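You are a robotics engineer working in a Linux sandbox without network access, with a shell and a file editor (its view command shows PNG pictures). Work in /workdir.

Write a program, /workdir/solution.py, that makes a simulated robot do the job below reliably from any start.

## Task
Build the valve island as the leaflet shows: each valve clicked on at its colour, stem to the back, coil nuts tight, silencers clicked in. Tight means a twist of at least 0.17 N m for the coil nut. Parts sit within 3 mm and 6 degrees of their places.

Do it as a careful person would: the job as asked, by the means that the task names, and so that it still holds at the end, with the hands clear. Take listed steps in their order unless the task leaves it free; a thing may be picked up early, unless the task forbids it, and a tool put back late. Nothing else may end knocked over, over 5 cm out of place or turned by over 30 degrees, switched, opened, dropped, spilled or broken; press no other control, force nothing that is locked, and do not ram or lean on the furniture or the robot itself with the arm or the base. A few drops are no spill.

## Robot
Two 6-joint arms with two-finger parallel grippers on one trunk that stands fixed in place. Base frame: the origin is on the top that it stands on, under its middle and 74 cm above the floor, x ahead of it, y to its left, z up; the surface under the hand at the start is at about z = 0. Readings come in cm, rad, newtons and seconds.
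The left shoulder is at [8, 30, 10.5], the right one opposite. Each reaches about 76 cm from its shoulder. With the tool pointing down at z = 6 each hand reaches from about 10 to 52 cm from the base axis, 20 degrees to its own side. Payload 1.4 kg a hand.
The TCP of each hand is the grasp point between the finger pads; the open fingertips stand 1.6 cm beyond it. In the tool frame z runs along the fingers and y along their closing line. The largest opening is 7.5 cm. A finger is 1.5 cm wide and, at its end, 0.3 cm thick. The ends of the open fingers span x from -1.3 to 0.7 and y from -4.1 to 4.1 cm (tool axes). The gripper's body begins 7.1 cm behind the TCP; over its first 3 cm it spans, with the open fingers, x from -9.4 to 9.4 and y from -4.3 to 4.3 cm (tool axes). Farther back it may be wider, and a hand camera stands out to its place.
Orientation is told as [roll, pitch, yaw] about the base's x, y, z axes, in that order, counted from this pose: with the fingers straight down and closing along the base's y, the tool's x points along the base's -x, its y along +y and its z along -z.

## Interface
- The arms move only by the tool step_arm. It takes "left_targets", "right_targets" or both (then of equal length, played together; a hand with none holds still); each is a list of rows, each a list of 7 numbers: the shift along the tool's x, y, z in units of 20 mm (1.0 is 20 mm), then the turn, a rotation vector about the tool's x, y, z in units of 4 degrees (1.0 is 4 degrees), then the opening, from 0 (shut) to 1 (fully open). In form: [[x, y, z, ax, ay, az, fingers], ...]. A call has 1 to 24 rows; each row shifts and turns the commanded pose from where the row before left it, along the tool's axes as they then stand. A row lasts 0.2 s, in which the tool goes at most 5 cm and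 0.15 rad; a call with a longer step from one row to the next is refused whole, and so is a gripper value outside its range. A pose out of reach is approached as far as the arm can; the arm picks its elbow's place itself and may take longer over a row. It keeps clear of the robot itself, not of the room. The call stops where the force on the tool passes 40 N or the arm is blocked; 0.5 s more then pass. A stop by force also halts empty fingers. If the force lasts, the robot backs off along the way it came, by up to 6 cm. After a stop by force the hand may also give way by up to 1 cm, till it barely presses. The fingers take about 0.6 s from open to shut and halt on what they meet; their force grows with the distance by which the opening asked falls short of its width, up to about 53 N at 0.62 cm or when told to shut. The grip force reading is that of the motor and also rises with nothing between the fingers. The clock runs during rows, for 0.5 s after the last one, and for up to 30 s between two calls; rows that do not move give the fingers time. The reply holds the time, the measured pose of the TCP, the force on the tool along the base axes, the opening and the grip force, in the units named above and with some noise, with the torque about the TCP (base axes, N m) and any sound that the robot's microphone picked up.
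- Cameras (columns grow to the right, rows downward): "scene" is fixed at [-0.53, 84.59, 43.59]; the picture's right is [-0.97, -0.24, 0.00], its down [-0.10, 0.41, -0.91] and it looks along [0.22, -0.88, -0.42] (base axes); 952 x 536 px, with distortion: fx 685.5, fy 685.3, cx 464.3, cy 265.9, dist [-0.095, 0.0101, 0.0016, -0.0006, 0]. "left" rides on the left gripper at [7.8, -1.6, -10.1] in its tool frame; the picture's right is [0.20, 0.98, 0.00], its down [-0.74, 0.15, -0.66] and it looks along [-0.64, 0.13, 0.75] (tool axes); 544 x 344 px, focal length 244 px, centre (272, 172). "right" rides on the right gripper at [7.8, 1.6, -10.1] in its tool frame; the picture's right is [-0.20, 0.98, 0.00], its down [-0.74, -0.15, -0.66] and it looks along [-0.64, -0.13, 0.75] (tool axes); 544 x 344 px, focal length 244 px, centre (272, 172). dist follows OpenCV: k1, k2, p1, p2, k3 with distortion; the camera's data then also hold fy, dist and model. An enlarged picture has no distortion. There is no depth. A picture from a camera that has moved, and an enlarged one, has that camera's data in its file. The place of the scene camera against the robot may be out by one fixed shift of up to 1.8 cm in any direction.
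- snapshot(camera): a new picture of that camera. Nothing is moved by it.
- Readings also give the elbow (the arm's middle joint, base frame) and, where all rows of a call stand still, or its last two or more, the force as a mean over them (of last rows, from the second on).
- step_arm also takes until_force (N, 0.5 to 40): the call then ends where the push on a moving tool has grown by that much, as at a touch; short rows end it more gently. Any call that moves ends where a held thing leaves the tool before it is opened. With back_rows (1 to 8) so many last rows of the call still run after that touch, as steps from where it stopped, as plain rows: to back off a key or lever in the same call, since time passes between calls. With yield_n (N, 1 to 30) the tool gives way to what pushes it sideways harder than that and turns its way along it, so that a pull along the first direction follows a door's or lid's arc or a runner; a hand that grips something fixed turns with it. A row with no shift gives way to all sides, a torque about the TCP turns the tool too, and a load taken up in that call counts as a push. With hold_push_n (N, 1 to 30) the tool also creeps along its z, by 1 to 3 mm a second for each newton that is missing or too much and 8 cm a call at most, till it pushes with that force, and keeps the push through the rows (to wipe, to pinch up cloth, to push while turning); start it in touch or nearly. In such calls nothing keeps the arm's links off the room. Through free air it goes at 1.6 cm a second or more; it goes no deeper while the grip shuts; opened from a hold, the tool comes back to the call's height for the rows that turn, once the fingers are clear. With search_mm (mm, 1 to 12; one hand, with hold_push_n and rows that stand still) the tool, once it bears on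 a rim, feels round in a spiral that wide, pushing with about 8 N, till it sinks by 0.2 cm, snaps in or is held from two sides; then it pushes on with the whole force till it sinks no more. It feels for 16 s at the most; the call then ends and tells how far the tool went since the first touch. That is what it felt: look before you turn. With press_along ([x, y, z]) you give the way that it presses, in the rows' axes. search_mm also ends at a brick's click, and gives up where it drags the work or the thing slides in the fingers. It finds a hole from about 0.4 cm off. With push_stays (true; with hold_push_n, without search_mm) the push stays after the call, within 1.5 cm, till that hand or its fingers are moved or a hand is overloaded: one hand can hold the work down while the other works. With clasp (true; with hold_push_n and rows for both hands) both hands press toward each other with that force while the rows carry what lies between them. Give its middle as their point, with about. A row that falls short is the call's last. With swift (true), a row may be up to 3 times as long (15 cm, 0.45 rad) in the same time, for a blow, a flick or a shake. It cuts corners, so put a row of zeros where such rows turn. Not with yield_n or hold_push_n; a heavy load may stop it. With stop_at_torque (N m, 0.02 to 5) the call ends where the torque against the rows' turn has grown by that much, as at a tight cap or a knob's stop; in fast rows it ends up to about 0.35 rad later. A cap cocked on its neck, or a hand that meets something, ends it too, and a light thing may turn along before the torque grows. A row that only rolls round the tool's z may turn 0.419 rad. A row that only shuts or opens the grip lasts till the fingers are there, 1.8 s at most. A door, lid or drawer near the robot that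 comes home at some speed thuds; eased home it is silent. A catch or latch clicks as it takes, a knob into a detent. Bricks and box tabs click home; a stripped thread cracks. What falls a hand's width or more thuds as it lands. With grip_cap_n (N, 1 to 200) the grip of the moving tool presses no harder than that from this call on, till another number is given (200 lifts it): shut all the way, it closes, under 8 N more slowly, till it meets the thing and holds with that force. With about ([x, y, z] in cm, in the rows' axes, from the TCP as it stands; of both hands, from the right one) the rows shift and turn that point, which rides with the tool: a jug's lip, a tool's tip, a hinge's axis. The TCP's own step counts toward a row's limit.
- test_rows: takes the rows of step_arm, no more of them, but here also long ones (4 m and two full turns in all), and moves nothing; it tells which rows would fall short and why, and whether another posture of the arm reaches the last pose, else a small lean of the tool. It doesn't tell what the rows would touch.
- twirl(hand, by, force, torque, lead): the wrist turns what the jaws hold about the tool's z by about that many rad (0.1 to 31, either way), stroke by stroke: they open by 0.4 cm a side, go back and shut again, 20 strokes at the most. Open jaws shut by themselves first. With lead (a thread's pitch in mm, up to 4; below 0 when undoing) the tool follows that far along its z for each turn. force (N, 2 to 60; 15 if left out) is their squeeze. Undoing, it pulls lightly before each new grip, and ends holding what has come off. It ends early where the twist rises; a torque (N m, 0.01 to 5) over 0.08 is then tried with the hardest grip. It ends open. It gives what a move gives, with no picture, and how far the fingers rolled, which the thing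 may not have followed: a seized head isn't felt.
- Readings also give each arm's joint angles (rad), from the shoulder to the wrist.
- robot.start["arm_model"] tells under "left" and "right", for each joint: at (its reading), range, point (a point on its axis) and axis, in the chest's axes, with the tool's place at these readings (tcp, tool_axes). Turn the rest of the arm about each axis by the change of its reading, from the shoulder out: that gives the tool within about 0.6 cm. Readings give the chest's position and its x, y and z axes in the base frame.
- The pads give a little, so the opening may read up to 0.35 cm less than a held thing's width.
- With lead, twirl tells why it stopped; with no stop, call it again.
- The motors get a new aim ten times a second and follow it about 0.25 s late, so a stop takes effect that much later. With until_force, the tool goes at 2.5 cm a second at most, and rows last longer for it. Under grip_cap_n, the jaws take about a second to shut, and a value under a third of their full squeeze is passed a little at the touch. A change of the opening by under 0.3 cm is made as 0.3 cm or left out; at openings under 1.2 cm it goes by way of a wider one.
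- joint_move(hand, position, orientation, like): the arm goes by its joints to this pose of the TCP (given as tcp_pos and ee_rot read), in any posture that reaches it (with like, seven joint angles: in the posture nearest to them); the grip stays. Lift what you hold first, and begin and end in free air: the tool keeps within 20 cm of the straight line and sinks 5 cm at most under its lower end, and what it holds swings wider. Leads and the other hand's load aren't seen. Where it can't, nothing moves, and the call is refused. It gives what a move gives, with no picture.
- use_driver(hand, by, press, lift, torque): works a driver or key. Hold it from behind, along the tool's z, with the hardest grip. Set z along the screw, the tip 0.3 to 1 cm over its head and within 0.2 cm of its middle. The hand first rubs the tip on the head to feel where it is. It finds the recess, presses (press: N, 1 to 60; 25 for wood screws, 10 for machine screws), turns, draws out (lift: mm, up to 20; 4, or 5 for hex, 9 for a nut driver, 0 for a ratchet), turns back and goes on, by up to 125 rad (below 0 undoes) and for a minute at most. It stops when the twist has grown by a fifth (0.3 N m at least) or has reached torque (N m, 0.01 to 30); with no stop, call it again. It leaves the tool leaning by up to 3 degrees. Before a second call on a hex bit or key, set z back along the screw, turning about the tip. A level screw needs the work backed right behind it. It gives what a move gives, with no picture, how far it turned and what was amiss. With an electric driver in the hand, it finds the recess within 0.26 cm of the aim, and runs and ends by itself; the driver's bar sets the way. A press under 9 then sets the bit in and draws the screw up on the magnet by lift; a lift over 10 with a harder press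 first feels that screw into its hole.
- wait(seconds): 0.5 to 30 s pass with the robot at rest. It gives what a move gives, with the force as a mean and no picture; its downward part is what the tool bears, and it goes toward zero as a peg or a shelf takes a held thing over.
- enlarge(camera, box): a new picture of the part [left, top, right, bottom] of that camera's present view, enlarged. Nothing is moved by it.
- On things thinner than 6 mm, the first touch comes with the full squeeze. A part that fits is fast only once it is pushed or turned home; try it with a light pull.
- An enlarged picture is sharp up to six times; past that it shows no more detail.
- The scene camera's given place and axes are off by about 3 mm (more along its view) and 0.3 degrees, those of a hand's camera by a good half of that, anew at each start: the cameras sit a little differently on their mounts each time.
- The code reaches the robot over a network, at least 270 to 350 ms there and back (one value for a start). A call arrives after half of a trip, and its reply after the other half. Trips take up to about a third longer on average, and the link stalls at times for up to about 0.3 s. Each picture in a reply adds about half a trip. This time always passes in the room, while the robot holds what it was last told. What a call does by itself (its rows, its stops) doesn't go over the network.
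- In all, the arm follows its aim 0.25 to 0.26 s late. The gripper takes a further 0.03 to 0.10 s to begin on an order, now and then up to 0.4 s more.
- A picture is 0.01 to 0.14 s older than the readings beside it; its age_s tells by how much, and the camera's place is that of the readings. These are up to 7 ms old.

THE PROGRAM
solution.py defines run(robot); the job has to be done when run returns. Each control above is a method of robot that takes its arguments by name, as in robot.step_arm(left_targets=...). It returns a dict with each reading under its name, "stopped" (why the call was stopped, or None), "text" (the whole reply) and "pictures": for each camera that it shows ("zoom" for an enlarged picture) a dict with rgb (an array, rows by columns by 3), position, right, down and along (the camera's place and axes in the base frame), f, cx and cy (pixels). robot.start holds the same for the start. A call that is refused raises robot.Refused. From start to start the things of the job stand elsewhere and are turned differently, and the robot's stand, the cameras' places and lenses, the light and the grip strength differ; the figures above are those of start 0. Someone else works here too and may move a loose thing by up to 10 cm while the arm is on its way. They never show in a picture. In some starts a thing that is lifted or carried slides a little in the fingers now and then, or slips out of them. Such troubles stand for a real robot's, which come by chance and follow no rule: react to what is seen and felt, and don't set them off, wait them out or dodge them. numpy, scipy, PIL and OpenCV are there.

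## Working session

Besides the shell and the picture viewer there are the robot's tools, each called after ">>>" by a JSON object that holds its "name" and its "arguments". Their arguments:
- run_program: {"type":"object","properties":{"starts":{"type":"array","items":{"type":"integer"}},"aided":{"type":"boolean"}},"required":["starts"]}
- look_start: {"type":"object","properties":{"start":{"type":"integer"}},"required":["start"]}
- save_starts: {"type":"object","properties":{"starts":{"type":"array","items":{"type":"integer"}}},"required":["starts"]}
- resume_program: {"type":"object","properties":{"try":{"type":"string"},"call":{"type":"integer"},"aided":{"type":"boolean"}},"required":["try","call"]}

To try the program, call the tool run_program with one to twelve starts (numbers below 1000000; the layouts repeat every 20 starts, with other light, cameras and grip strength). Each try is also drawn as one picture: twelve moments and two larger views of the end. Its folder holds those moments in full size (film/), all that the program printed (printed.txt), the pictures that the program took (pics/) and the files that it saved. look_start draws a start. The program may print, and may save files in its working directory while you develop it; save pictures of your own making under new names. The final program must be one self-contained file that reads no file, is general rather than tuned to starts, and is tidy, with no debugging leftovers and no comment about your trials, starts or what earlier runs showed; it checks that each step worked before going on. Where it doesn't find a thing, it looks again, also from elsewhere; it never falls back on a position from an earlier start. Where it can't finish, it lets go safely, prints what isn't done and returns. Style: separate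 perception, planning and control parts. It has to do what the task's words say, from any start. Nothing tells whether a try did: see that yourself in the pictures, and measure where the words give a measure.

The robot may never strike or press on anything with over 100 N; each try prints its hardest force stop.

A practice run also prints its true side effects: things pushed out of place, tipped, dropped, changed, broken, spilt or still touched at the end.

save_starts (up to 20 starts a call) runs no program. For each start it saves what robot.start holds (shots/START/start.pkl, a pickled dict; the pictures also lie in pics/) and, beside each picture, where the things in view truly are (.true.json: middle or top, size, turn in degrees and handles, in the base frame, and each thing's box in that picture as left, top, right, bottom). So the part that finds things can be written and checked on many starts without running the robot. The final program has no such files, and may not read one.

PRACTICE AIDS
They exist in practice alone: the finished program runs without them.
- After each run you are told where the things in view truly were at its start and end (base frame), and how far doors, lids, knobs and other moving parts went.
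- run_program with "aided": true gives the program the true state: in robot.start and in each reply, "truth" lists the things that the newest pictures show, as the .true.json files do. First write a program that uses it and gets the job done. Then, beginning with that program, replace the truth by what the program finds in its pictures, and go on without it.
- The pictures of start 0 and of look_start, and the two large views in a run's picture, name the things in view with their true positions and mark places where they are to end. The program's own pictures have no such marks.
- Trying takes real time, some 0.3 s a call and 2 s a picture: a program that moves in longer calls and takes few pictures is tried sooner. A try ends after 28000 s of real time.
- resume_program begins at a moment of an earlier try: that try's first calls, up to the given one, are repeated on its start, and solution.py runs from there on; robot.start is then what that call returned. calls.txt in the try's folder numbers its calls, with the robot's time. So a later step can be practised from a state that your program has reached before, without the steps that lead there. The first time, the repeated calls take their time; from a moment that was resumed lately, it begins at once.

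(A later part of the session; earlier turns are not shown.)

```bash
cd /workdir; cat src/g_planning.py
```

```text
# ======================================================================================
# Planning: room for the hand, routes, viewpoints, and grasps with the regrasps between them
# ======================================================================================

PARKED = np.array([-0.8, -0.15, 1.55, 1.35, 1.57, 0.8])
READY = np.array([0.0, -0.1, 1.7, 1.35, 1.57, 0.0])
JOINT_MARGIN = 0.06
HAND_MARKS = np.array([(0, 0, FINGER_TIP), (-9, 0, -7), (8, 0, -11)])
LEAST_GAP, OVERLAP, REGRASP_COST = 0.7, 0.7, 2.5
NUT_GRIP, STROKE_STEP = 0.5, 0.05


def carried(poses, points):
    """Points of a body at each of many poses."""
    return points @ poses[..., :3, :3].swapaxes(-1, -2) + poses[..., None, :3, 3]


def balls(points, radius):
    """Rows of x, y, z and radius."""
    return np.c_[points, np.full(len(points), radius)]


@functools.lru_cache
def hand_balls(hand, opening):
    """Balls that cover a hand, in the tool's frame."""
    parts = [balls(PALM.solids[0].skin(1.6), 0.5), balls([(-4.4, 0, z) for z in (-11, -14, -17)], 3.6)]
    lens = np.array([8.5, -1.8 if hand == "left" else 1.8, -10.9])
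    parts += [balls([lens, lens - 1.5 * Z], 2.1), balls(np.linspace((-1.4, 0, -12), lens, 8), 1.1)]
    for sign, finger in FINGERS.items():
        tip, blade, root = finger.solids
        for points, radius in ((np.vstack([tip.corners, tip.skin(0.55)]), 0.0), (blade.skin(1.1), 0.25), (root.skin(1.5), 0.4)):
            parts.append(balls(points + Y * sign * opening / 2, radius))
    return np.vstack(parts)


class Room:
    """How much room a hand has among the things of the scene and the robot's own body."""

    def __init__(self, scene, hand, postures, without=None):
        self.scene, self.hand, self.calibration = scene, hand, scene.calibration
        self.chain = self.calibration.chains[hand]
        fixed = [(TRUNK, np.eye(4))] + [(ARM_BASE, frame(chain.base)) for chain in self.calibration.chains.values()]
        self.bodies = [(shape, inverse(pose)) for shape, pose in scene.bodies(without) + fixed]
        other = HANDS[1 - HANDS.index(hand)]
        chain, q = self.calibration.chains[other], postures[other]
        shoulder, elbow, fore, wrist = chain.joints(q)
        self.robot = np.vstack([balls(np.linspace(shoulder, elbow, 7), 5.0), balls(np.linspace(elbow, fore, 7), 8.0),
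                                balls([wrist, *moved(chain.forward(q), [(-4, 0, -7), (0, 0, -2), (7, 0, -11)])], 6.5),
                                balls(np.linspace(0 * Z, (-8.4, 0, 30), 9), 5.9),
                                *(balls(c.base + np.linspace((0, -8, 3.5), (0, 8, 3.5), 5), 4.8) for c in (chain, self.chain))])

    def at_points(self, points, radii=0.0):
        """Distances of points, or of balls, from everything but the table; they count up to 3 cm."""
        room = np.full(len(points), 3.0) + radii
        if self.scene.manifold_shape is not None:
            room = np.minimum(room, self.scene.clutter.distance(points) - 0.2)
        for shape, into in self.bodies:
            local = moved(into, points)
            close = np.maximum(shape.low - local, local - shape.high).max(1) < room
            if close.any():
                room[close] = np.minimum(room[close], shape.distance(local[close]))
        return room - radii

    def around(self, q, opening, load=None):
        """For each posture, the hand's distance from things, its height above the table and its distance from the robot."""
        cover = hand_balls(self.hand, round(opening, 1))
        if load is not None:
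            cover = np.vstack([cover, balls(load, 0.1)])
        points, radii = carried(self.calibration.tool(self.hand, q), cover[:, :3]), cover[:, 3]
        things = self.at_points(points.reshape(-1, 3), np.tile(radii, len(q))).reshape(len(q), -1).min(1)
        joints = self.chain.joints(q)
        wrist = np.stack([joints[:, 2], joints[:, 3], joints[:, 3] + self.chain.wrist_axes(q)[:, :, 0] * 5], axis=1)
        things = np.minimum(things, self.at_points(wrist.reshape(-1, 3), 4.0).reshape(-1, 3).min(1))
        some = (radii > 1) | (np.arange(len(radii)) % 4 == 0)
        some[ConvexHull(cover[:, :3]).vertices] = True
        robot = self._from_robot(q, np.concatenate([points[:, some], wrist], axis=1), np.r_[radii[some], 4.5, 3.5, 3.8])
        return np.array([things, (points[..., 2] - radii).min(1), robot])

    def _from_robot(self, q, points, radii):
        """For each posture, the distance of its balls from the robot, and from postures that the robot has barred."""
        joints = self.chain.joints(q)
        upper_arm = np.linspace(joints[:, 0], joints[:, 1], 7, axis=1)
        middles = np.concatenate([upper_arm, np.broadcast_to(self.robot[:, :3], (len(q), len(self.robot), 3))], axis=1)
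        gaps = np.linalg.norm(points[:, :, None] - middles[:, None], axis=3) - np.r_[[4.6] * 7, self.robot[:, 3]]
        barred = [12 * np.abs(q - posture).max(1) - 2 for posture in self.chain.barred]
        return np.min([(gaps.min(2) - radii).min(1), *barred], axis=0)

    def clearance(self, q, opening):
        return self.around(np.atleast_2d(q), opening).min(0)

    def joint_margin(self, tools, rise):
        """How far the joints stay from their limits at tool poses, and on rising from them."""
        postures = (self.calibration.posture(self.hand, frame(Z * up) @ tools) for up in (0, rise))
        return np.minimum(*(self.calibration.margin(self.hand, q) for q in postures))

    def _raised(self, q, up, back):
        T = self.chain.forward(q)
        q = self.chain.backward(shifted(T, up * Z - back * unit((T[:3, 3] - self.chain.base) * (1, 1, 0))))
        q = np.clip(q, self.chain.limits[:, 0] + 0.04, self.chain.limits[:, 1] - 0.04)
        q[3] -= max(0, 0.04 - self.calibration.play(self.hand, q)[1])
        return q

    def _lack(self, path, opening, load):
        """How much room a path lacks, summed along it; infinite if it comes too close anywhere.

        What is asked for, from things, the table and the robot, grows as the hand moves sideways from the path's ends.
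        """
        q = np.vstack([np.linspace(a, b, 2 + int(np.abs(b - a).max() / 0.04)) for a, b in zip(path, path[1:])])
        room, marks = self.around(q, opening, load), carried(self.chain.forward(q), HAND_MARKS)[..., :2]
        asked = np.array([[2.5], [2.0], [1.5]])
        for end in (0, -1):
            away = np.linalg.norm(marks - marks[end], axis=2).max(1)
            asked = np.minimum(asked, room[:, [end]] - 0.25 + np.outer((0.5, 0.3, 0.1), away))
        return np.inf if (room < np.minimum(asked, 1.3) - 0.6).any() else (np.maximum(0, asked - room) ** 2).sum()

    def route(self, start, end, opening, load=None):
        """Postures that lead clear of everything from one posture to another, or None."""
        lifts = [(0, 0), (3, 0), (6, 0), (9, 0), (13, 0), (3, 5), (8, 5), (13, 8), (18, 12)]
        firsts, lasts = ([self._raised(q, *lift) for lift in lifts] for q in (start, end))
        paths = [np.array([start, a, b, end]) for a in firsts for b in lasts]
        paths.sort(key=lambda path: np.linalg.norm(np.diff(path[:, :4], axis=0), axis=1).sum())
        paths += [np.array([start, a, READY, b, end]) for a in firsts[2::2] for b in lasts[2::2]]
        best = (np.inf, None)
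        for path in paths:
            best = min(best, (self._lack(path, opening, load), path[1:]), key=lambda pair: pair[0])
            if best[0] < 0.05:
                break
        return best[1]

    def viewpoint(self, q_now, points, distance, random, normals=None, opening=0.4):
        """A posture from which the camera sees points well, from the side of their normals. Returns its worth too."""
        count, mount = 3000, self.calibration.mount(self.hand)
        yaw, pitch, roll = random.uniform((-math.pi, -0.6, -0.4), (math.pi, 0.6, 0.4), (count, 3)).T
        tools = np.tile(np.eye(4), (count, 1, 1))
        tools[:, :3, :3] = about(2, yaw) @ about(1, pitch) @ about(0, roll) @ TOOL_DOWN
        sights = np.c_[random.uniform((-0.4, -0.5), (0.4, -0.25), (count, 2)), np.ones(count)]
        sights *= distance * random.uniform(0.85, 1.3, (count, 1)) / np.linalg.norm(sights, axis=1, keepdims=True)
        tools[:, :3, 3] = points.mean(0) - (tools[:, :3, :3] @ moved(mount, sights)[..., None])[..., 0]
        q = self.calibration.posture(self.hand, tools)
        reached = (self.calibration.margin(self.hand, q) > JOINT_MARGIN) & (tools[:, 2, 3] > 5)
        q, tools = q[reached], tools[reached]
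        offsets = points - (tools @ mount)[:, None, :3, 3]
        local, ranges = offsets @ (tools @ mount)[:, :3, :3], np.linalg.norm(offsets, axis=2)
        rays = offsets / ranges[..., None]
        worth = (np.abs(local[..., :2]) < local[..., 2:] * (1.05, 0.66)).all(2) * distance / ranges
        if normals is None:
            worth = worth * ramp(-rays[..., 2], 0.3, 0.8) * (1 - 0.3 * ramp(-rays[..., 2], 0.9, 0.97))
        else:
            worth = worth * ramp(-(rays * normals).sum(2), 0.2, 0.5)
        effort = 0.04 * np.abs(q - q_now).sum(1)
        best = (0.0, None)
        for i in np.argsort(effort - worth.mean(1))[:80]:
            if worth[i].mean() - effort[i] > best[0] and self.clearance(q[i], opening)[0] > 2:
                bodies = hand_bodies(tools[i], opening) + self.scene.bodies()
                seen = cast(bodies, (tools[i] @ mount)[:3, 3], rays[i])[0] > ranges[i] - 0.3
                best = max(best, ((worth[i] * seen).mean() - effort[i], q[i]), key=lambda pair: pair[0])
        return best


@functools.lru_cache
def grasps_of(kind):
    """All grasps of a kind of part: the tool's pose in the part's frame, the width gripped, and a cost."""
    poses, widths, costs = [], [], []
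    for point, axis, width, depths, aside, cost in kind.pinches:
        hand = hand_balls("left", round(width + LEAST_GAP, 1))
        endwise = axis[2] != 0
        closings = (axis,) if kind.round and not endwise else (axis, -axis)
        steps = range(1 if kind.round and endwise else 48)
        for closing, step, depth, side in itertools.product(closings, steps, depths, sorted({-aside, 0, aside})):
            z = rotation(axis * step * 7.5 * DEG) @ (X if endwise else -Z)
            x = np.cross(closing, z)
            T = frame(point + (depth - FINGER_TIP) * z + side * x, np.c_[x, closing, z])
            if (kind.shape.distance(moved(T, hand[:, :3])) - hand[:, 3]).min() > 0.2:
                poses.append(T)
                widths.append(width)
                costs.append(cost + 0.5 * (1 - depth / max(depths)) + 0.6 * (side != 0) + 6 * max(0, OVERLAP - depth - point[2]))
    return np.array(poses), np.array(widths), np.array(costs)


class Place:
    """Somewhere that a part may be, and how far the hand must be able to rise there; a seat has its y on the manifold."""

    def __init__(self, pose, rise, y=None):
        self.pose, self.rise, self.y, self.final = pose, rise, y, y is not None


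def rise_over(kind, pose):
    """How far the hand must rise for its fingertips to clear a part."""
    return np.ptp(moved(pose, kind.shape.corners)[:, 2]) + 1.5


class Move:
    """One carry: which hand takes which part with what tool pose and width, and where the part goes."""

    def __init__(self, part, hand, tool, width, place, put, cost):
        self.part, self.hand, self.tool, self.width = part, hand, tool, width
        self.place, self.put, self.cost = place, put, cost


class Carrying:
    """Plans how one part gets to one of its goals, if need be by way of free spots on the table.

    A node is one hand in one grasp with the part at one place. Nodes are costed roughly in bulk, and checked
    for room only when the cheapest chain of carries uses them. The slant is a further cost on the directions of
    the tool's axes, which brings about other grasps than those that have led to trouble.
    """

    def __init__(self, scene, part, goals, slant, spots=(), width=None):
        self.scene, self.part = scene, part
        self.grasps, self.widths, self.grasp_costs = grasps_of(part.kind)
        if part.grip is not None:
            self.grasps = np.concatenate([self.grasps, inverse(part.grip)[None]])
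            self.widths, self.grasp_costs = np.r_[self.widths, width], np.r_[self.grasp_costs, 1.0]
        self.rooms = {hand: Room(scene, hand, dict.fromkeys(HANDS, PARKED), part) for hand in HANDS}
        self.places, self.nodes = [], []
        self._add([Place(part.pose, rise_over(part.kind, part.pose))])
        self._add(goals)
        for rest, period in part.kind.rests[part.kind is SILENCER:part.kind.usual] if len(spots) else ():
            yaws = np.arange(0, FULL, 20 * DEG) if period else [0.0]
            rise = rise_over(part.kind, rest)
            self._add([Place(frame(spot, about(2, yaw)) @ rest, rise) for spot in spots for yaw in yaws])
        self.place, self.hand, self.grasp, self.tool, self.cost = (np.concatenate(a) for a in zip(*self.nodes))
        self.key = self.hand * len(self.grasps) + self.grasp
        self.cost += (self.tool[:, :3, :3] * slant).sum((1, 2)) + np.linalg.norm(slant, axis=0).sum()
        self.final = np.array([place.final for place in self.places])[self.place]
        self.checked = np.zeros(len(self.cost), bool)

    def _add(self, places):
        """Adds the nodes of places that differ only by a shift and a yaw."""
        first, final, kind = len(self.places), places[0].final, self.part.kind
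        self.places += places
        local = (kind.alike[:, None] @ self.grasps).reshape(-1, 4, 4)
        grasp = np.tile(np.arange(len(self.grasps)), len(kind.alike))
        tools = places[0].pose @ local
        cover = hand_balls("left", 3.0)
        lowest = (tools[:, 2, :3] @ cover[:, :3].T + tools[:, 2, 3:] - cover[:, 3]).min(1)
        tilt = np.arccos(np.clip(-tools[:, 2, 2], -1, 1))
        keep = (lowest > 0.04) & (np.abs(tools[:, 2, 1]) < (0.2 if first else 0.45)) & (tilt < (kind.seat.tilt if final else 1.05))
        cost = (self.grasp_costs[grasp] + (1.5 if final else 0.6) * tilt + 3 * np.abs(tools[:, 2, 1]))[keep]
        tools = np.array([place.pose for place in places])[:, None] @ local[keep]
        if final:
            cost = cost + 0.3 * (1 + tools[..., 0, 0]) + 2 * np.maximum(0, -tools[..., 2, 0] - 0.35)
        for number, hand in enumerate(HANDS):
            margin = self.rooms[hand].joint_margin(tools, places[0].rise)
            place, index = np.nonzero(margin > JOINT_MARGIN)
            self.nodes.append((first + place, np.full(len(place), number), grasp[keep][index], tools[place, index],
                               (cost + 3 * np.maximum(0, 0.25 - margin))[place, index]))

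    def _check(self, node):
        hand, place = HANDS[self.hand[node]], self.places[self.place[node]]
        room, tool = self.rooms[hand], self.tool[node]
        q = self.scene.calibration.posture(hand, [tool, shifted(tool, place.rise * Z)])
        things, table, robot = room.around(q, self.widths[self.grasp[node]] + LEAST_GAP).min(1)
        if self.place[node] and not place.final:
            things = min(things, room.at_points(moved(place.pose, self.part.kind.shape.skin)).min() - 1)
        self.checked[node] = True
        self.cost[node] += np.maximum(0, (0.7 - things, 0.25 - table, 2.5 - robot)) @ (2.5, 4, 1.2)
        if things < 0.1 or robot < -0.7:
            self.cost[node] = np.inf

    def _cheapest(self, held):
        """The nodes of the cheapest chain: take, put, take, put and so on; a held part is not taken first."""
        start, between_ = self.place == 0, (self.place > 0) & ~self.final
        putting = np.where(self.final, self.cost, np.inf)
        for _ in range(4):
            onward = np.full(2 * len(self.grasps), np.inf)
            np.minimum.at(onward, self.key, putting)
            taking = self.cost + onward[self.key]
            leaving = np.full(len(self.places), np.inf)
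            np.minimum.at(leaving, self.place, taking)
            putting = np.where(between_, self.cost + REGRASP_COST + leaving[self.place], putting)
        choice, chain = np.where(start, taking, np.inf) if held is None else np.where(held, putting, np.inf), []
        if not np.isfinite(choice.min(initial=np.inf)):
            return np.inf, []
        total = choice.min()
        while not (chain and self.final[chain[-1]]):
            chain.append(node := int(choice.argmin()))
            if (len(chain) + (held is not None)) % 2:
                choice = np.where(self.key == self.key[node], putting, np.inf)
            else:
                choice = np.where(self.place == self.place[node], taking, np.inf)
        return total, chain

    def _solve(self, held=None):
        for _ in range(600):
            total, chain = self._cheapest(held)
            if self.checked[chain].all():
                return total, chain
            for node in chain:
                if not self.checked[node]:
                    self._check(node)
        return np.inf, []

    def first_move(self):
        for node in np.flatnonzero(self.place == 0):
            self._check(node)
        total, chain = self._solve()
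        return self._move(*chain[:2], total) if chain else None

    def move_of_held(self, hand):
        """Where the part goes next from the grip that a hand has on it."""
        total, chain = self._solve(self.key == (HANDS.index(hand) + 1) * len(self.grasps) - 1)
        return self._move(chain[0], chain[0], total) if chain else None

    def _move(self, take, put, total):
        return Move(self.part, HANDS[self.hand[take]], self.tool[take], self.widths[self.grasp[take]],
                    self.places[self.place[put]], self.tool[put], total)


def free_spots(scene, part, random, count=14):
    """Spots of bare table, well spread, where a part can be set down and taken again."""
    x, y = np.meshgrid(np.arange(11.0, 44, 1.5), scene.manifold[1, 3] + np.arange(-27.0, 27, 1.5))
    spots = np.c_[x.ravel(), y.ravel(), np.zeros(x.size)]
    room = Room(scene, HANDS[0], dict.fromkeys(HANDS, PARKED), part)
    ring = np.vstack([about(2, np.arange(8) * math.pi / 4) @ X * radius for radius in (1.5, 4)]) + Z * 0.5
    spots = spots[room.at_points((spots[:, None] + ring).reshape(-1, 3)).reshape(len(spots), -1).min(1) > 1.5]
    chosen = list(spots[random.permutation(len(spots))[:1]])
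    while 0 < len(chosen) < min(count, len(spots)):
        chosen.append(spots[np.linalg.norm(spots[:, None] - chosen, axis=2).min(1).argmax()])
    return chosen


def plan_move(scene, parts, goals, random, variety):
    """The first carry of the cheapest way to bring one of the parts to one of the goals, or None."""
    def cheapest(moves):
        return min(filter(None, moves), key=lambda move: move.cost, default=None)

    slant = random.normal(0, 0.15, (3, 3)) * variety
    direct = cheapest(Carrying(scene, part, goals, slant).first_move() for part in parts)
    if direct and direct.cost < REGRASP_COST + 2:
        return direct
    return cheapest(Carrying(scene, part, goals, slant, free_spots(scene, part, random)).first_move() for part in parts)


def plan_held(scene, part, hand, width, goals, random):
    """The carry for a part that is in a hand already, or None."""
    return Carrying(scene, part, goals, np.zeros((3, 3)), free_spots(scene, part, random), width).move_of_held(hand)


def plan_lay_down(scene, part, hand, tool, random):
    """A carry that lays a held part on the nearest bare table just as it hangs, or None."""
    room, pose = Room(scene, hand, dict.fromkeys(HANDS, PARKED)), tool @ part.grip
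    lowest = min(moved(pose, part.kind.shape.corners)[:, 2].min(), tool[2, 3] - FINGER_TIP)
    for shift in sorted(free_spots(scene, part, random, 40) - np.r_[pose[:2, 3], lowest], key=np.linalg.norm):
        put = shifted(tool, shift)
        q = scene.calibration.posture(hand, put)
        if room.joint_margin(put, 4) > 0 and room.around(q[None], FULL_OPENING)[::2].min() > 0:
            return Move(part, hand, tool, None, Place(shifted(pose, shift), rise_over(part.kind, pose)), put, 0)
    return None


def adapted(scene, move):
    """A move with its end made to suit the grip that the hand truly has, or None if it then lacks room."""
    put = nearest_tool(move.part.kind, move.place.pose, move.part.grip, move.put)
    room = Room(scene, move.hand, dict.fromkeys(HANDS, PARKED))
    clearances = room.around(scene.calibration.posture(move.hand, put)[None], move.width + LEAST_GAP)[:, 0]
    if room.joint_margin(put, move.place.rise) < JOINT_MARGIN / 3 or (clearances < (-0.1, -0.35, -0.9)).any():
        return None
    return Move(move.part, move.hand, move.tool, move.width, move.place, put, move.cost)


def seat_pose(scene, kind, y, above=0.0):
    return scene.manifold @ kind.seated(y, above)


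def seat_of(scene, kind, y):
    """Where a part is let go at a station or port; the place's rise takes it just clear of what it goes over."""
    return Place(seat_pose(scene, kind, y, kind.seat.drop), kind.seat.entry - kind.seat.drop + 1.0, y)


def nearest_tool(kind, pose, grip, near):
    """The tool pose that has a held part at a pose: of those that are alike, the nearest to another."""
    if kind.round:
        R = (inverse(pose) @ near @ grip)[:3, :3]
        return pose @ turned(Z * math.atan2(R[1, 0] - R[0, 1], R[0, 0] + R[1, 1])) @ inverse(grip)
    return min(pose @ kind.alike @ inverse(grip), key=lambda tool: separation(tool, near)[1])


def upright_tools(pose, tip, yaws):
    """Tool poses that point down along a pose's z, with the fingertips at a height above its origin."""
    return np.array([pose @ frame(Z * (tip + FINGER_TIP), about(2, yaw) @ TOOL_DOWN) for yaw in yaws])


def turnable(scene, hand, tools):
    """Which tool poses a hand can take, leaning by no more than a grip on a nut allows."""
    calibration, chain = scene.calibration, scene.calibration.chains[hand]
    q = calibration.leaning_posture(hand, tools)
    upright = (calibration.tool(hand, q)[:, :3, 2] * tools[:, :3, 2]).sum(1) > math.cos(3.5 * DEG)
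    return upright & (calibration.margin(hand, q) > 0.02) & (np.abs(q[:, 5]) < chain.limits[5, 1] - 0.12)


def plan_strokes(scene, y):
    """The hand for the nut at a station, and the yaws, clockwise, of its longest stroke. The nearer hand is steadier."""
    seat, yaws, choices = seat_pose(scene, NUT, y), np.arange(FULL, -FULL, -STROKE_STEP), []
    for hand, chain in scene.calibration.chains.items():
        runs, count = ndimage.label(turnable(scene, hand, upright_tools(seat, NUT_GRIP, yaws)))
        stroke = max((yaws[runs == n + 1] for n in range(count)), key=len, default=yaws[:0])
        choices.append((min(len(stroke), 40) - 0.5 * np.linalg.norm(seat[:3, 3] - chain.base), hand, stroke))
    return max(choices, key=lambda choice: choice[0])[1:]


def plan_first_stroke(scene, hand, y, tool):
    """Tool poses that turn a held nut clockwise about its stem, by up to half a turn."""
    seat = seat_pose(scene, NUT, y)
    tools = seat @ np.array([turned(-Z * angle) for angle in np.arange(0, HALF, STROKE_STEP)]) @ inverse(seat) @ tool
    return tools[:max(1, np.cumprod(turnable(scene, hand, tools)).sum())]


def plan_nut_entry(scene, move):
    """The tool's pose for putting a held nut on: with room for a first stroke, and a view from the front or back."""
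    seat, room = move.place.pose, Room(scene, move.hand, dict.fromkeys(HANDS, PARKED))
    tools = seat @ NUT.alike @ inverse(seat) @ move.put
    strokes = np.array([len(plan_first_stroke(scene, move.hand, move.place.y, tool)) for tool in tools]) * STROKE_STEP
    worth = np.minimum(strokes, 1.6) + np.abs(tools[:, 0, 0]) - 0.2 * tools[:, 0, 0]
    return tools[np.argmax(worth + 40 * np.minimum(room.joint_margin(tools, move.place.rise), JOINT_MARGIN))]


def plan_upright(scene, part, tip, opening, yaw_step):
    """The hand and tool pose that best bring the fingertips down to a height on a part at its seat."""
    tools, choices = upright_tools(seat_pose(scene, part.kind, part.seat), tip, np.arange(0, FULL, yaw_step)), []
    for hand in HANDS:
        room = Room(scene, hand, dict.fromkeys(HANDS, PARKED), part)
        worth = np.minimum(room.joint_margin(tools, 5), 0.3 * room.clearance(scene.calibration.posture(hand, tools), opening))
        choices += [(min(w, 0.25) - 0.03 * T[0, 0], hand, T) for w, T in zip(worth, tools) if w > 0.02]
    return max(choices, key=lambda choice: choice[0], default=(0, None, None))[1:]


def search_places(scene, near):
    """Places to look at for a missing part: round where it was last, then all over the table; with the search's centre."""
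    around = [] if near is None else [(near * (1, 1, 0) + 9 * way, near) for way in (0 * X, Y, -Y, X, -X)]
    return around + [(moved(scene.manifold, (x, y, 0)), None) for y in (0, 20, -20, 33, -33) for x in (15, -7)]


def manifold_views(scene, hand):
    """Postures high over the manifold, much like those in which the hand will work on it; or facing it from afar."""
    chain, side = scene.calibration.chains[hand], 1 if hand == "left" else -1
    tools = [scene.manifold @ frame((x, side * y, 15), about(2, side * yaw) @ TOOL_DOWN)
             for x, y, yaw in ((-2, 9, 0.5), (-2, 0, 0), (-3, -6, -0.5))]
    views = [q for q in chain.backward(np.array(tools)) if scene.calibration.margin(hand, q) > 0.02]
    x, y, _ = scene.manifold[:3, 3] - chain.base
    if math.hypot(x, y) > 35:
        waist = chain.signs[0] * math.atan2(y, x)
        views += [np.array([waist + 0.2 * turn, 0.3, 1.4, 1.3, 1.57, turn]) for turn in (0, 0.3, 0.6)]
    return views[:3]
```

```bash
cd /workdir; cat src/i_skills.py src/k_job.py
```

```text
# ======================================================================================
# Control: looking, travelling, taking and setting down
# ======================================================================================

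SURVEY = np.array([[0.5, -0.3, 1.9, 1.4, 2.3, -1.8], [0.5, 0, 1.7, 1.3, 1.1, 1.8], [0.2, 0, 1.7, 1.3, 0.9, 1.6],
                   [0, -0.3, 1.9, 1.4, 1.2, 1.3], [-0.5, 0, 1.5, 1.3, 1.3, 1.3], [-0.6, -0.1, 1.7, 1.4, 1.1, 1.8]])
RISEN = np.array([0, 0, 1.55, 1.35, 1.57, 0])
TRAVEL_SPEED, SHUT, EMPTY, SLIPPED = 3.5, 0.4, 0.6, 0.45
FIRM_GRIP, SOFT_GRIP = 200, 14


class Worker:
    """The two arms with their cameras. One arm works at a time; the other is parked."""

    def __init__(self, robot):
        self.robot, self.calibration = robot, Calibration(robot.start)
        self.scene, self.random = Scene(self.calibration), np.random.default_rng(0)
        self.arms = {hand: Arm(robot, hand, self.calibration) for hand in HANDS}
        self.lenses = {hand: lens_of(robot.start["pictures"][hand]) for hand in HANDS}
        self.arm, self.balance, self.held = self.arms[HANDS[0]], {}, None

    def room(self, without=None):
        return Room(self.scene, self.arm.hand, {hand: arm.q for hand, arm in self.arms.items()}, without)

    def shoot(self, points=None):
        """Takes a picture; if points are given, one that is enlarged round them."""
        hand = self.arm.hand
        if points is None:
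            picture = self.robot.snapshot(camera=hand)["pictures"][hand]
        else:
            box = zoom_box(self.lenses[hand], moved(inverse(self.calibration.camera(hand, self.arm.q)), points))
            picture = self.robot.enlarge(camera=hand, box=box)["pictures"]["zoom"]
        shot = Shot(picture, hand, self.arm.width, self.calibration, self.balance.get(hand))
        if points is None:
            self.balance[hand] = shot.view.balance
        keep(shot, picture)  #dev
        return shot

    def use(self, hand):
        if hand != self.arm.hand:
            self.park()
            self.arm = self.arms[hand]

    def park(self):
        if np.abs(self.arm.q - PARKED).max() > 0.1:
            self.travel(PARKED)

    def travel(self, q, opening=None):
        """Takes the arm to a posture by a free route. The fingers change their opening on the way if they are clear."""
        arm, room = self.arm, self.room()
        load = None if self.held is None else moved(self.held.grip, self.held.kind.shape.skin)
        arm.get_in_step()
        arm.trim = np.eye(4)
        path = room.route(arm.q, q, max(arm.width, opening or 0), load)
        if path is None:
            arm.chain.barred.append(q)
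            raise Trouble("no free route")
        if opening is not None and room.around(arm.q[None], opening)[0, 0] > 0.6:
            arm.opening = opening
        arm.follow(path, TRAVEL_SPEED, rest=1, test=True)
        if opening not in (None, arm.opening):
            arm.fingers(opening)

    def hover(self, hand, tool, rise, opening=None):
        """Takes a hand to a height above a tool pose."""
        self.use(hand)
        self.travel(self.calibration.leaning_posture(hand, shifted(tool, rise * Z)), opening)

    def rise(self, height):
        self.arm.line(shifted(self.arm.pose, height * Z), 1.0, rest=1, free=False)

    def look_at(self, points, distance, normals=None):
        """Takes a picture of points from the best viewpoint of either hand. Returns None if there is none."""
        views = []
        for hand, arm in self.arms.items():
            room = Room(self.scene, hand, dict.fromkeys(HANDS, PARKED))
            views.append((*room.viewpoint(arm.q, points, distance, self.random, normals), hand))
        _, q, hand = max(views, key=lambda view: view[0])
        if q is None:
            return None
        self.use(hand)
        self.travel(q, SHUT)
        shot = self.shoot()
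        self.scene.sight_manifold(shot)
        return shot

    def _tour(self, postures, via):
        """Takes a picture in each posture; the arm comes and goes by way of another, and ends parked."""
        self.arm.opening = SHUT
        self.arm.get_in_step()
        self.arm.follow(via[None], TRAVEL_SPEED)
        for q in postures:
            self.arm.follow(q[None], TRAVEL_SPEED, rest=1)
            yield self.shoot()
        self.arm.follow(np.array([via, PARKED]), TRAVEL_SPEED)

    def survey(self, jitter, hands):
        """Looks over the table with both hands, calibrates at least so many of them on the manifold and finds the parts."""
        scene, shots = self.scene, {}
        for hand, self.arm in self.arms.items():
            shots[hand] = list(self._tour(SURVEY + jitter * self.random.uniform(-1, 1, SURVEY.shape), RISEN))
        found = [hand for hand in HANDS if scene.find_manifold(shots[hand])]
        if not found:
            raise Trouble("the manifold was not found")
        for shot in sum((shots[hand] for hand in found), []):
            if shot.sighted is None:
                scene.sight_manifold(shot)
        for hand in sorted(HANDS, key=found.count):
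            self.arm = self.arms[hand]
            for shot in self._tour(manifold_views(scene, hand), READY):
                shots[hand].append(shot)
                if hand in found:
                    scene.sight_manifold(shot)
                elif scene.find_manifold([shot]):
                    found.append(hand)
        if len(found) < hands:
            raise Trouble("the manifold was not seen by both hands")
        shots = sum((shots[hand] for hand in found), [])
        log("survey", found, [s.sighted is not None for s in shots])  #dev
        scene.take_stock(shots)

    def find(self, kind):
        """Looks for a part that is missing, from ever new places."""
        scene, missing, shots = self.scene, self.scene.missing(kind), []
        near, fallen = scene.last_seen.pop(kind, (None, False))
        for place, centre in search_places(scene, near):
            shot = self.look_at(place + CROSS * (7, 7, 0), 25)
            if shot is not None:
                shots = [shot] + shots[:2]
                scene.search(shots, [kind], centre, fallen)
                log("find", kind.name, place, missing, scene.missing(kind))  #dev
                if scene.missing(kind) < missing:
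                    scene.carve(shots)
                    return
        scene.last_seen[kind] = (near, True)
        raise Trouble("a %s was not found" % kind.name)

    def look_round(self, parts):
        """Looks again at parts and at the room round them, from two places each."""
        for part in parts:
            shots = [self.look_at(part.middle + CROSS * (4, 4, 0), 20, np.array([unit(Z + way)])) for way in (
                self.random.uniform(-1, 1, 3) * (1, 1, 0) * np.array([[1], [-1]]))]
            self.scene.search(list(filter(None, shots)))
            self.scene.carve(filter(None, shots))
            self.locate(part)

    def read_label(self, coil):
        """Looks at the sides of a coil until it is plain which of them has the label."""
        for _ in range(6):
            if coil.label_known:
                return
            sides = coil.pose @ spins(4)[coil.label >= min(-1.5, coil.label.max() - 1.2)]
            shot = self.look_at((sides @ (-1.41, 0, COIL_HEIGHT / 2, 1))[:, :3], 15, -sides[:, :3, 0])
            if shot is not None:
                self.locate(coil)
            log("label", coil.label, math.degrees(math.atan2(coil.pose[1, 0], coil.pose[0, 0])) - 90, truth_of(coil))  #dev
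        if not coil.label_known:
            raise Trouble("the label of a coil was not found")

    def locate(self, part):
        """Finds the pose of a part that lies under the hand."""
        shape = part.kind.shape
        shot = self.shoot(moved(part.pose, shape.middle + (shape.reach + 1.5) * CROSS))
        others = self.scene.surroundings(shot, part)
        fit = fit_part(shot, shape, part.pose, resting_doubt(part.pose, 0.4, 6 * DEG), others)
        if part.mishaps or fit.quality < GOOD_PART:
            leaning = fit_leaning(shot, part.kind, part.pose, others)
            log("leaning %.2f %.2f" % (fit.quality, leaning.quality), to_step(leaning.pose @ inverse(fit.pose))[3:] / DEG)  #dev
            fit = leaning if leaning.quality > max(fit.quality, GOOD_PART) + 0.08 else fit
        show(shot, fit, part.kind.name)  #dev
        if fit.quality < GOOD_PART:
            log("locate failed %.2f %.2f" % (fit.quality, fit.share), part.middle, truth_of(part))  #dev
            self.scene.forget(part, part.middle, part.mishaps > 0)
            raise Trouble("the %s is not where it was" % part.kind.name)
        part.pose, part.quality = fit.pose, fit.quality
        if part.kind is COIL:
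            part.weigh_label(shot, others)

    def _opening(self, part, tool, width):
        """The widest opening for which there is room round a grasp."""
        room, q = self.room(part), self.calibration.posture(self.arm.hand, tool)[None]
        openings = np.minimum(width + np.array([2.0, 1.5, 1.1, LEAST_GAP]), FULL_OPENING)
        return next((opening for opening in openings if room.around(q, opening)[0, 0] > 0.35), openings[-1])

    def take(self, move):
        """Goes over a part, makes sure of where it is, grips it and lifts it."""
        self.use(move.hand)
        arm, part = self.arm, move.part
        rise, grasp = rise_over(part.kind, part.pose), inverse(part.pose) @ move.tool
        self.hover(move.hand, move.tool, rise, self._opening(part, move.tool, move.width))
        self.locate(part)
        tool = nearest_tool(part.kind, part.pose, inverse(grasp), move.tool)
        log("take", part.kind.name, move.hand, "shift", (tool - move.tool)[:3, 3], "tilt %d" % math.degrees(math.acos(-tool[2, 2])), "open %.1f" % arm.opening, "q %.2f" % part.quality, truth_of(part), "->", move.place.y)  #dev
        if separation(tool, move.tool)[0] > 0.8 or separation(tool, move.tool)[1] > 12 * DEG:
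            raise Trouble("the %s has moved" % part.kind.name)
        arm.line(shifted(tool, rise * Z), test=True)
        arm.settle(shifted(tool, rise * Z), 0.35, tries=3, worst=0.6)
        arm.line(tool, 1.0, rest=1, test=True)
        arm.settle(tool, 0.15, tries=5, vertical=0.5)
        overlap = moved(part.pose, part.kind.shape.corners)[:, 2].max() - moved(tool, FINGER_TIP * Z)[2]
        sink = max(0, OVERLAP - 0.1 - overlap) + 0.15 * min(part.mishaps, 2)
        if sink > 0:
            arm.line(shifted(tool, -sink * Z), 0.3, rest=1, free=False)
        miss = (arm.pose - tool)[:3, 3]  #dev
        arm.fingers(0, SOFT_GRIP if part.kind is GASKET else FIRM_GRIP)
        log("  at grasp", miss, "width", arm.width, move.width, arm.reply[arm.hand + "_grasp_force"])  #dev
        if abs(arm.width - move.width + 0.1) > 0.4:
            part.mishaps += 1
            raise Trouble("the %s was not gripped well" % part.kind.name)
        part.grip, part.width, self.held = inverse(grasp), arm.width, part
        self.rise(rise)
        self.see_grip()

    def see_grip(self, shot=None):
        """Measures how the held part sits in the fingers."""
        part = self.held
        if abs(self.arm.width - part.width) > SLIPPED:
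            raise Trouble("the %s has slipped" % part.kind.name)
        shot = shot or self.shoot(moved(self.arm.pose @ part.grip, part.kind.shape.middle + 1.3 * part.kind.shape.reach * CROSS))
        part.grip = self.scene.fit_held(shot, part)

    def release(self, pose, rise, seat=None):
        """Lets go of the held part, which then lies at a pose or on a seat, and rises."""
        arm, part = self.arm, self.held
        arm.relax()
        arm.fingers(min(self._opening(part, arm.pose, arm.width), arm.width + LET_GO))
        part.pose, part.seat, part.grip, self.held = pose, seat, None, None
        self.rise(rise)

    def set_down(self, move):
        self.hover(move.hand, move.put, move.place.rise)
        self.see_grip()
        tool = nearest_tool(self.held.kind, move.place.pose, self.held.grip, move.put)
        self.arm.line(shifted(tool, -0.15 * Z), 0.8, rest=1, free=False, test=True)
        self.release(move.place.pose, move.place.rise)

    def lay_down(self):
        """Gets rid of the held part without dropping it."""
        move = plan_lay_down(self.scene, self.held, self.arm.hand, self.arm.pose, self.random)
        if move is None:
            raise Trouble("there is no room to lay the %s down" % self.held.kind.name)
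        self.set_down(move)
        self.scene.forget(move.part, move.part.middle, True)

    def recover(self):
        """After trouble: notes a part that has slipped, frees empty fingers and gets into free air."""
        arm, part = self.arm, self.held
        if part is not None:
            arm.fingers(0)
            if arm.width < EMPTY:
                self.held = None
                self.scene.forget(part, moved(arm.pose @ part.grip, part.kind.body), True)
        elif arm.opening < SHUT:
            arm.fingers(arm.width + 1.2)
        if self.room().clearance(arm.q, arm.width)[0] < 0.8:
            self._back_off()
        arm.get_in_step()
        if self.held is not None and abs(arm.width - part.width) > SLIPPED:
            part.grip, part.width = self.scene.fit_slid(self.shoot(), part), arm.width
            self.lay_down()
        elif self.held is not None:
            self.see_grip()

    def _back_off(self):
        """Rises into free air; in one hop, and also to a side, if the robot itself is in the way."""
        arm, room = self.arm, self.room()
        least = min(0, room.joint_margin(arm.pose, 0))
        if room.joint_margin(arm.pose, 3.5) >= least:
            with contextlib.suppress(Trouble):
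                arm.line(shifted(arm.pose, 3.5 * Z), 1.0, rest=1, free=False, test=True)
                return
        for shift in 3.5 * Z + 2.5 * np.array([0 * X, X, -X, Y, -Y]):
            if room.joint_margin(shifted(arm.pose, shift), 0) >= least:
                with contextlib.suppress(Trouble):
                    arm.hop(shift)
                    return


# ======================================================================================
# The job
# ======================================================================================

PATIENCE = 8


class Job:
    """Takes the leaflet's steps in their order, and tries each again after trouble."""

    def __init__(self, robot):
        self.robot, self.fitter = robot, Fitter(robot)
        self.scene, self.attempt = self.fitter.scene, 0

    def steps(self):
        """Each kind of part with the seats that it goes on."""
        valves = [(VALVES[colour], (y,)) for colour, y in zip(self.scene.colours, STATIONS)]
        return [(GASKET, STATIONS), *valves, (COIL, STATIONS), (NUT, STATIONS), (SILENCER, PORTS)]

    def open_seats(self, kind, seats):
        return [y for y in seats if not any(p.kind is kind and p.seat == y and p.firm for p in self.scene.parts)]

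    def undone(self):
        """What is left to do, in words."""
        if self.scene.colours is None:
            return ["everything"]
        return ["%d x %s" % (len(left), kind.name) for kind, seats in self.steps() if (left := self.open_seats(kind, seats))]

    def persist(self, action, *arguments):
        """Does something, and after trouble recovers and does it again."""
        for self.attempt in range(PATIENCE):
            try:
                if self.attempt:
                    self.fitter.recover()
                return action(*arguments)
            except (Trouble, self.robot.Refused) as trouble:
                log("TROUBLE", trouble)  #dev
                reason = str(trouble)
        raise Trouble(reason)

    def survey(self):
        self.fitter.survey(0.15 if self.attempt else 0.0, 2 if self.attempt < 2 else 1)

    def next_move(self, kind, goals):
        """Has a hand take a part, unless one is held, and tells where that part goes."""
        fitter, scene = self.fitter, self.scene
        move = None
        if fitter.held is None:
            if not scene.loose(kind) or kind in scene.last_seen:
                fitter.find(kind)
            for coil in scene.loose(kind) if kind is COIL else ():
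                fitter.read_label(coil)
            move = plan_move(scene, scene.loose(kind), goals, fitter.random, np.clip(self.attempt - 1, 0, 3))
            if move is None:
                fitter.look_round(scene.loose(kind))
                raise Trouble("no %s can be gripped" % kind.name)
            fitter.take(move)
            move = adapted(scene, move)
        move = move or plan_held(scene, fitter.held, fitter.arm.hand, fitter.arm.width, goals, fitter.random)
        if move is None:
            fitter.lay_down()
            raise Trouble("the %s cannot be mounted from its grip" % kind.name)
        return move

    def install(self, kind, seats):
        """Gets one more part of a kind onto one of the seats, by way of the table if it must be gripped anew."""
        fitter = self.fitter
        for _ in range(7):
            started = [p for p in self.scene.parts if p.kind is kind and p.mounted and not p.firm]
            if started:
                return (fitter.tighten if kind is NUT else fitter.secure)(started[0])
            move = self.next_move(kind, [seat_of(self.scene, kind, y) for y in seats])
            (fitter.mount if move.place.final else fitter.set_down)(move)
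        raise Trouble("the %s cannot be brought to its seat" % kind.name)

    def build(self):
        """Builds the island. Returns the faults that a last look at it shows."""
        self.persist(self.survey)
        save_state(self.fitter, "survey")  #dev
        for kind, seats in self.steps():
            while left := self.open_seats(kind, seats):
                self.persist(self.install, kind, left)
                save_state(self.fitter, "p%d" % sum(p.mounted for p in self.scene.parts))  #dev
        return self.persist(self.fitter.review)

    def withdraw(self):
        """Lays down what is held, and takes the hands clear."""
        if self.fitter.held is not None:
            self.fitter.recover()
        if self.fitter.held is not None:
            self.fitter.lay_down()
        self.fitter.park()


def run(robot):
    job = Job(robot)
    try:
        faults = job.build()
    except Trouble as trouble:
        faults = [str(trouble)]
    try:
        job.persist(job.withdraw)
    except Trouble as trouble:
        faults.append("the hands are not clear: %s" % trouble)
    faults += ["not mounted: " + left for left in job.undone()]
    print("Not done: " + "; ".join(faults) if faults else "The valve island is built.")
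```

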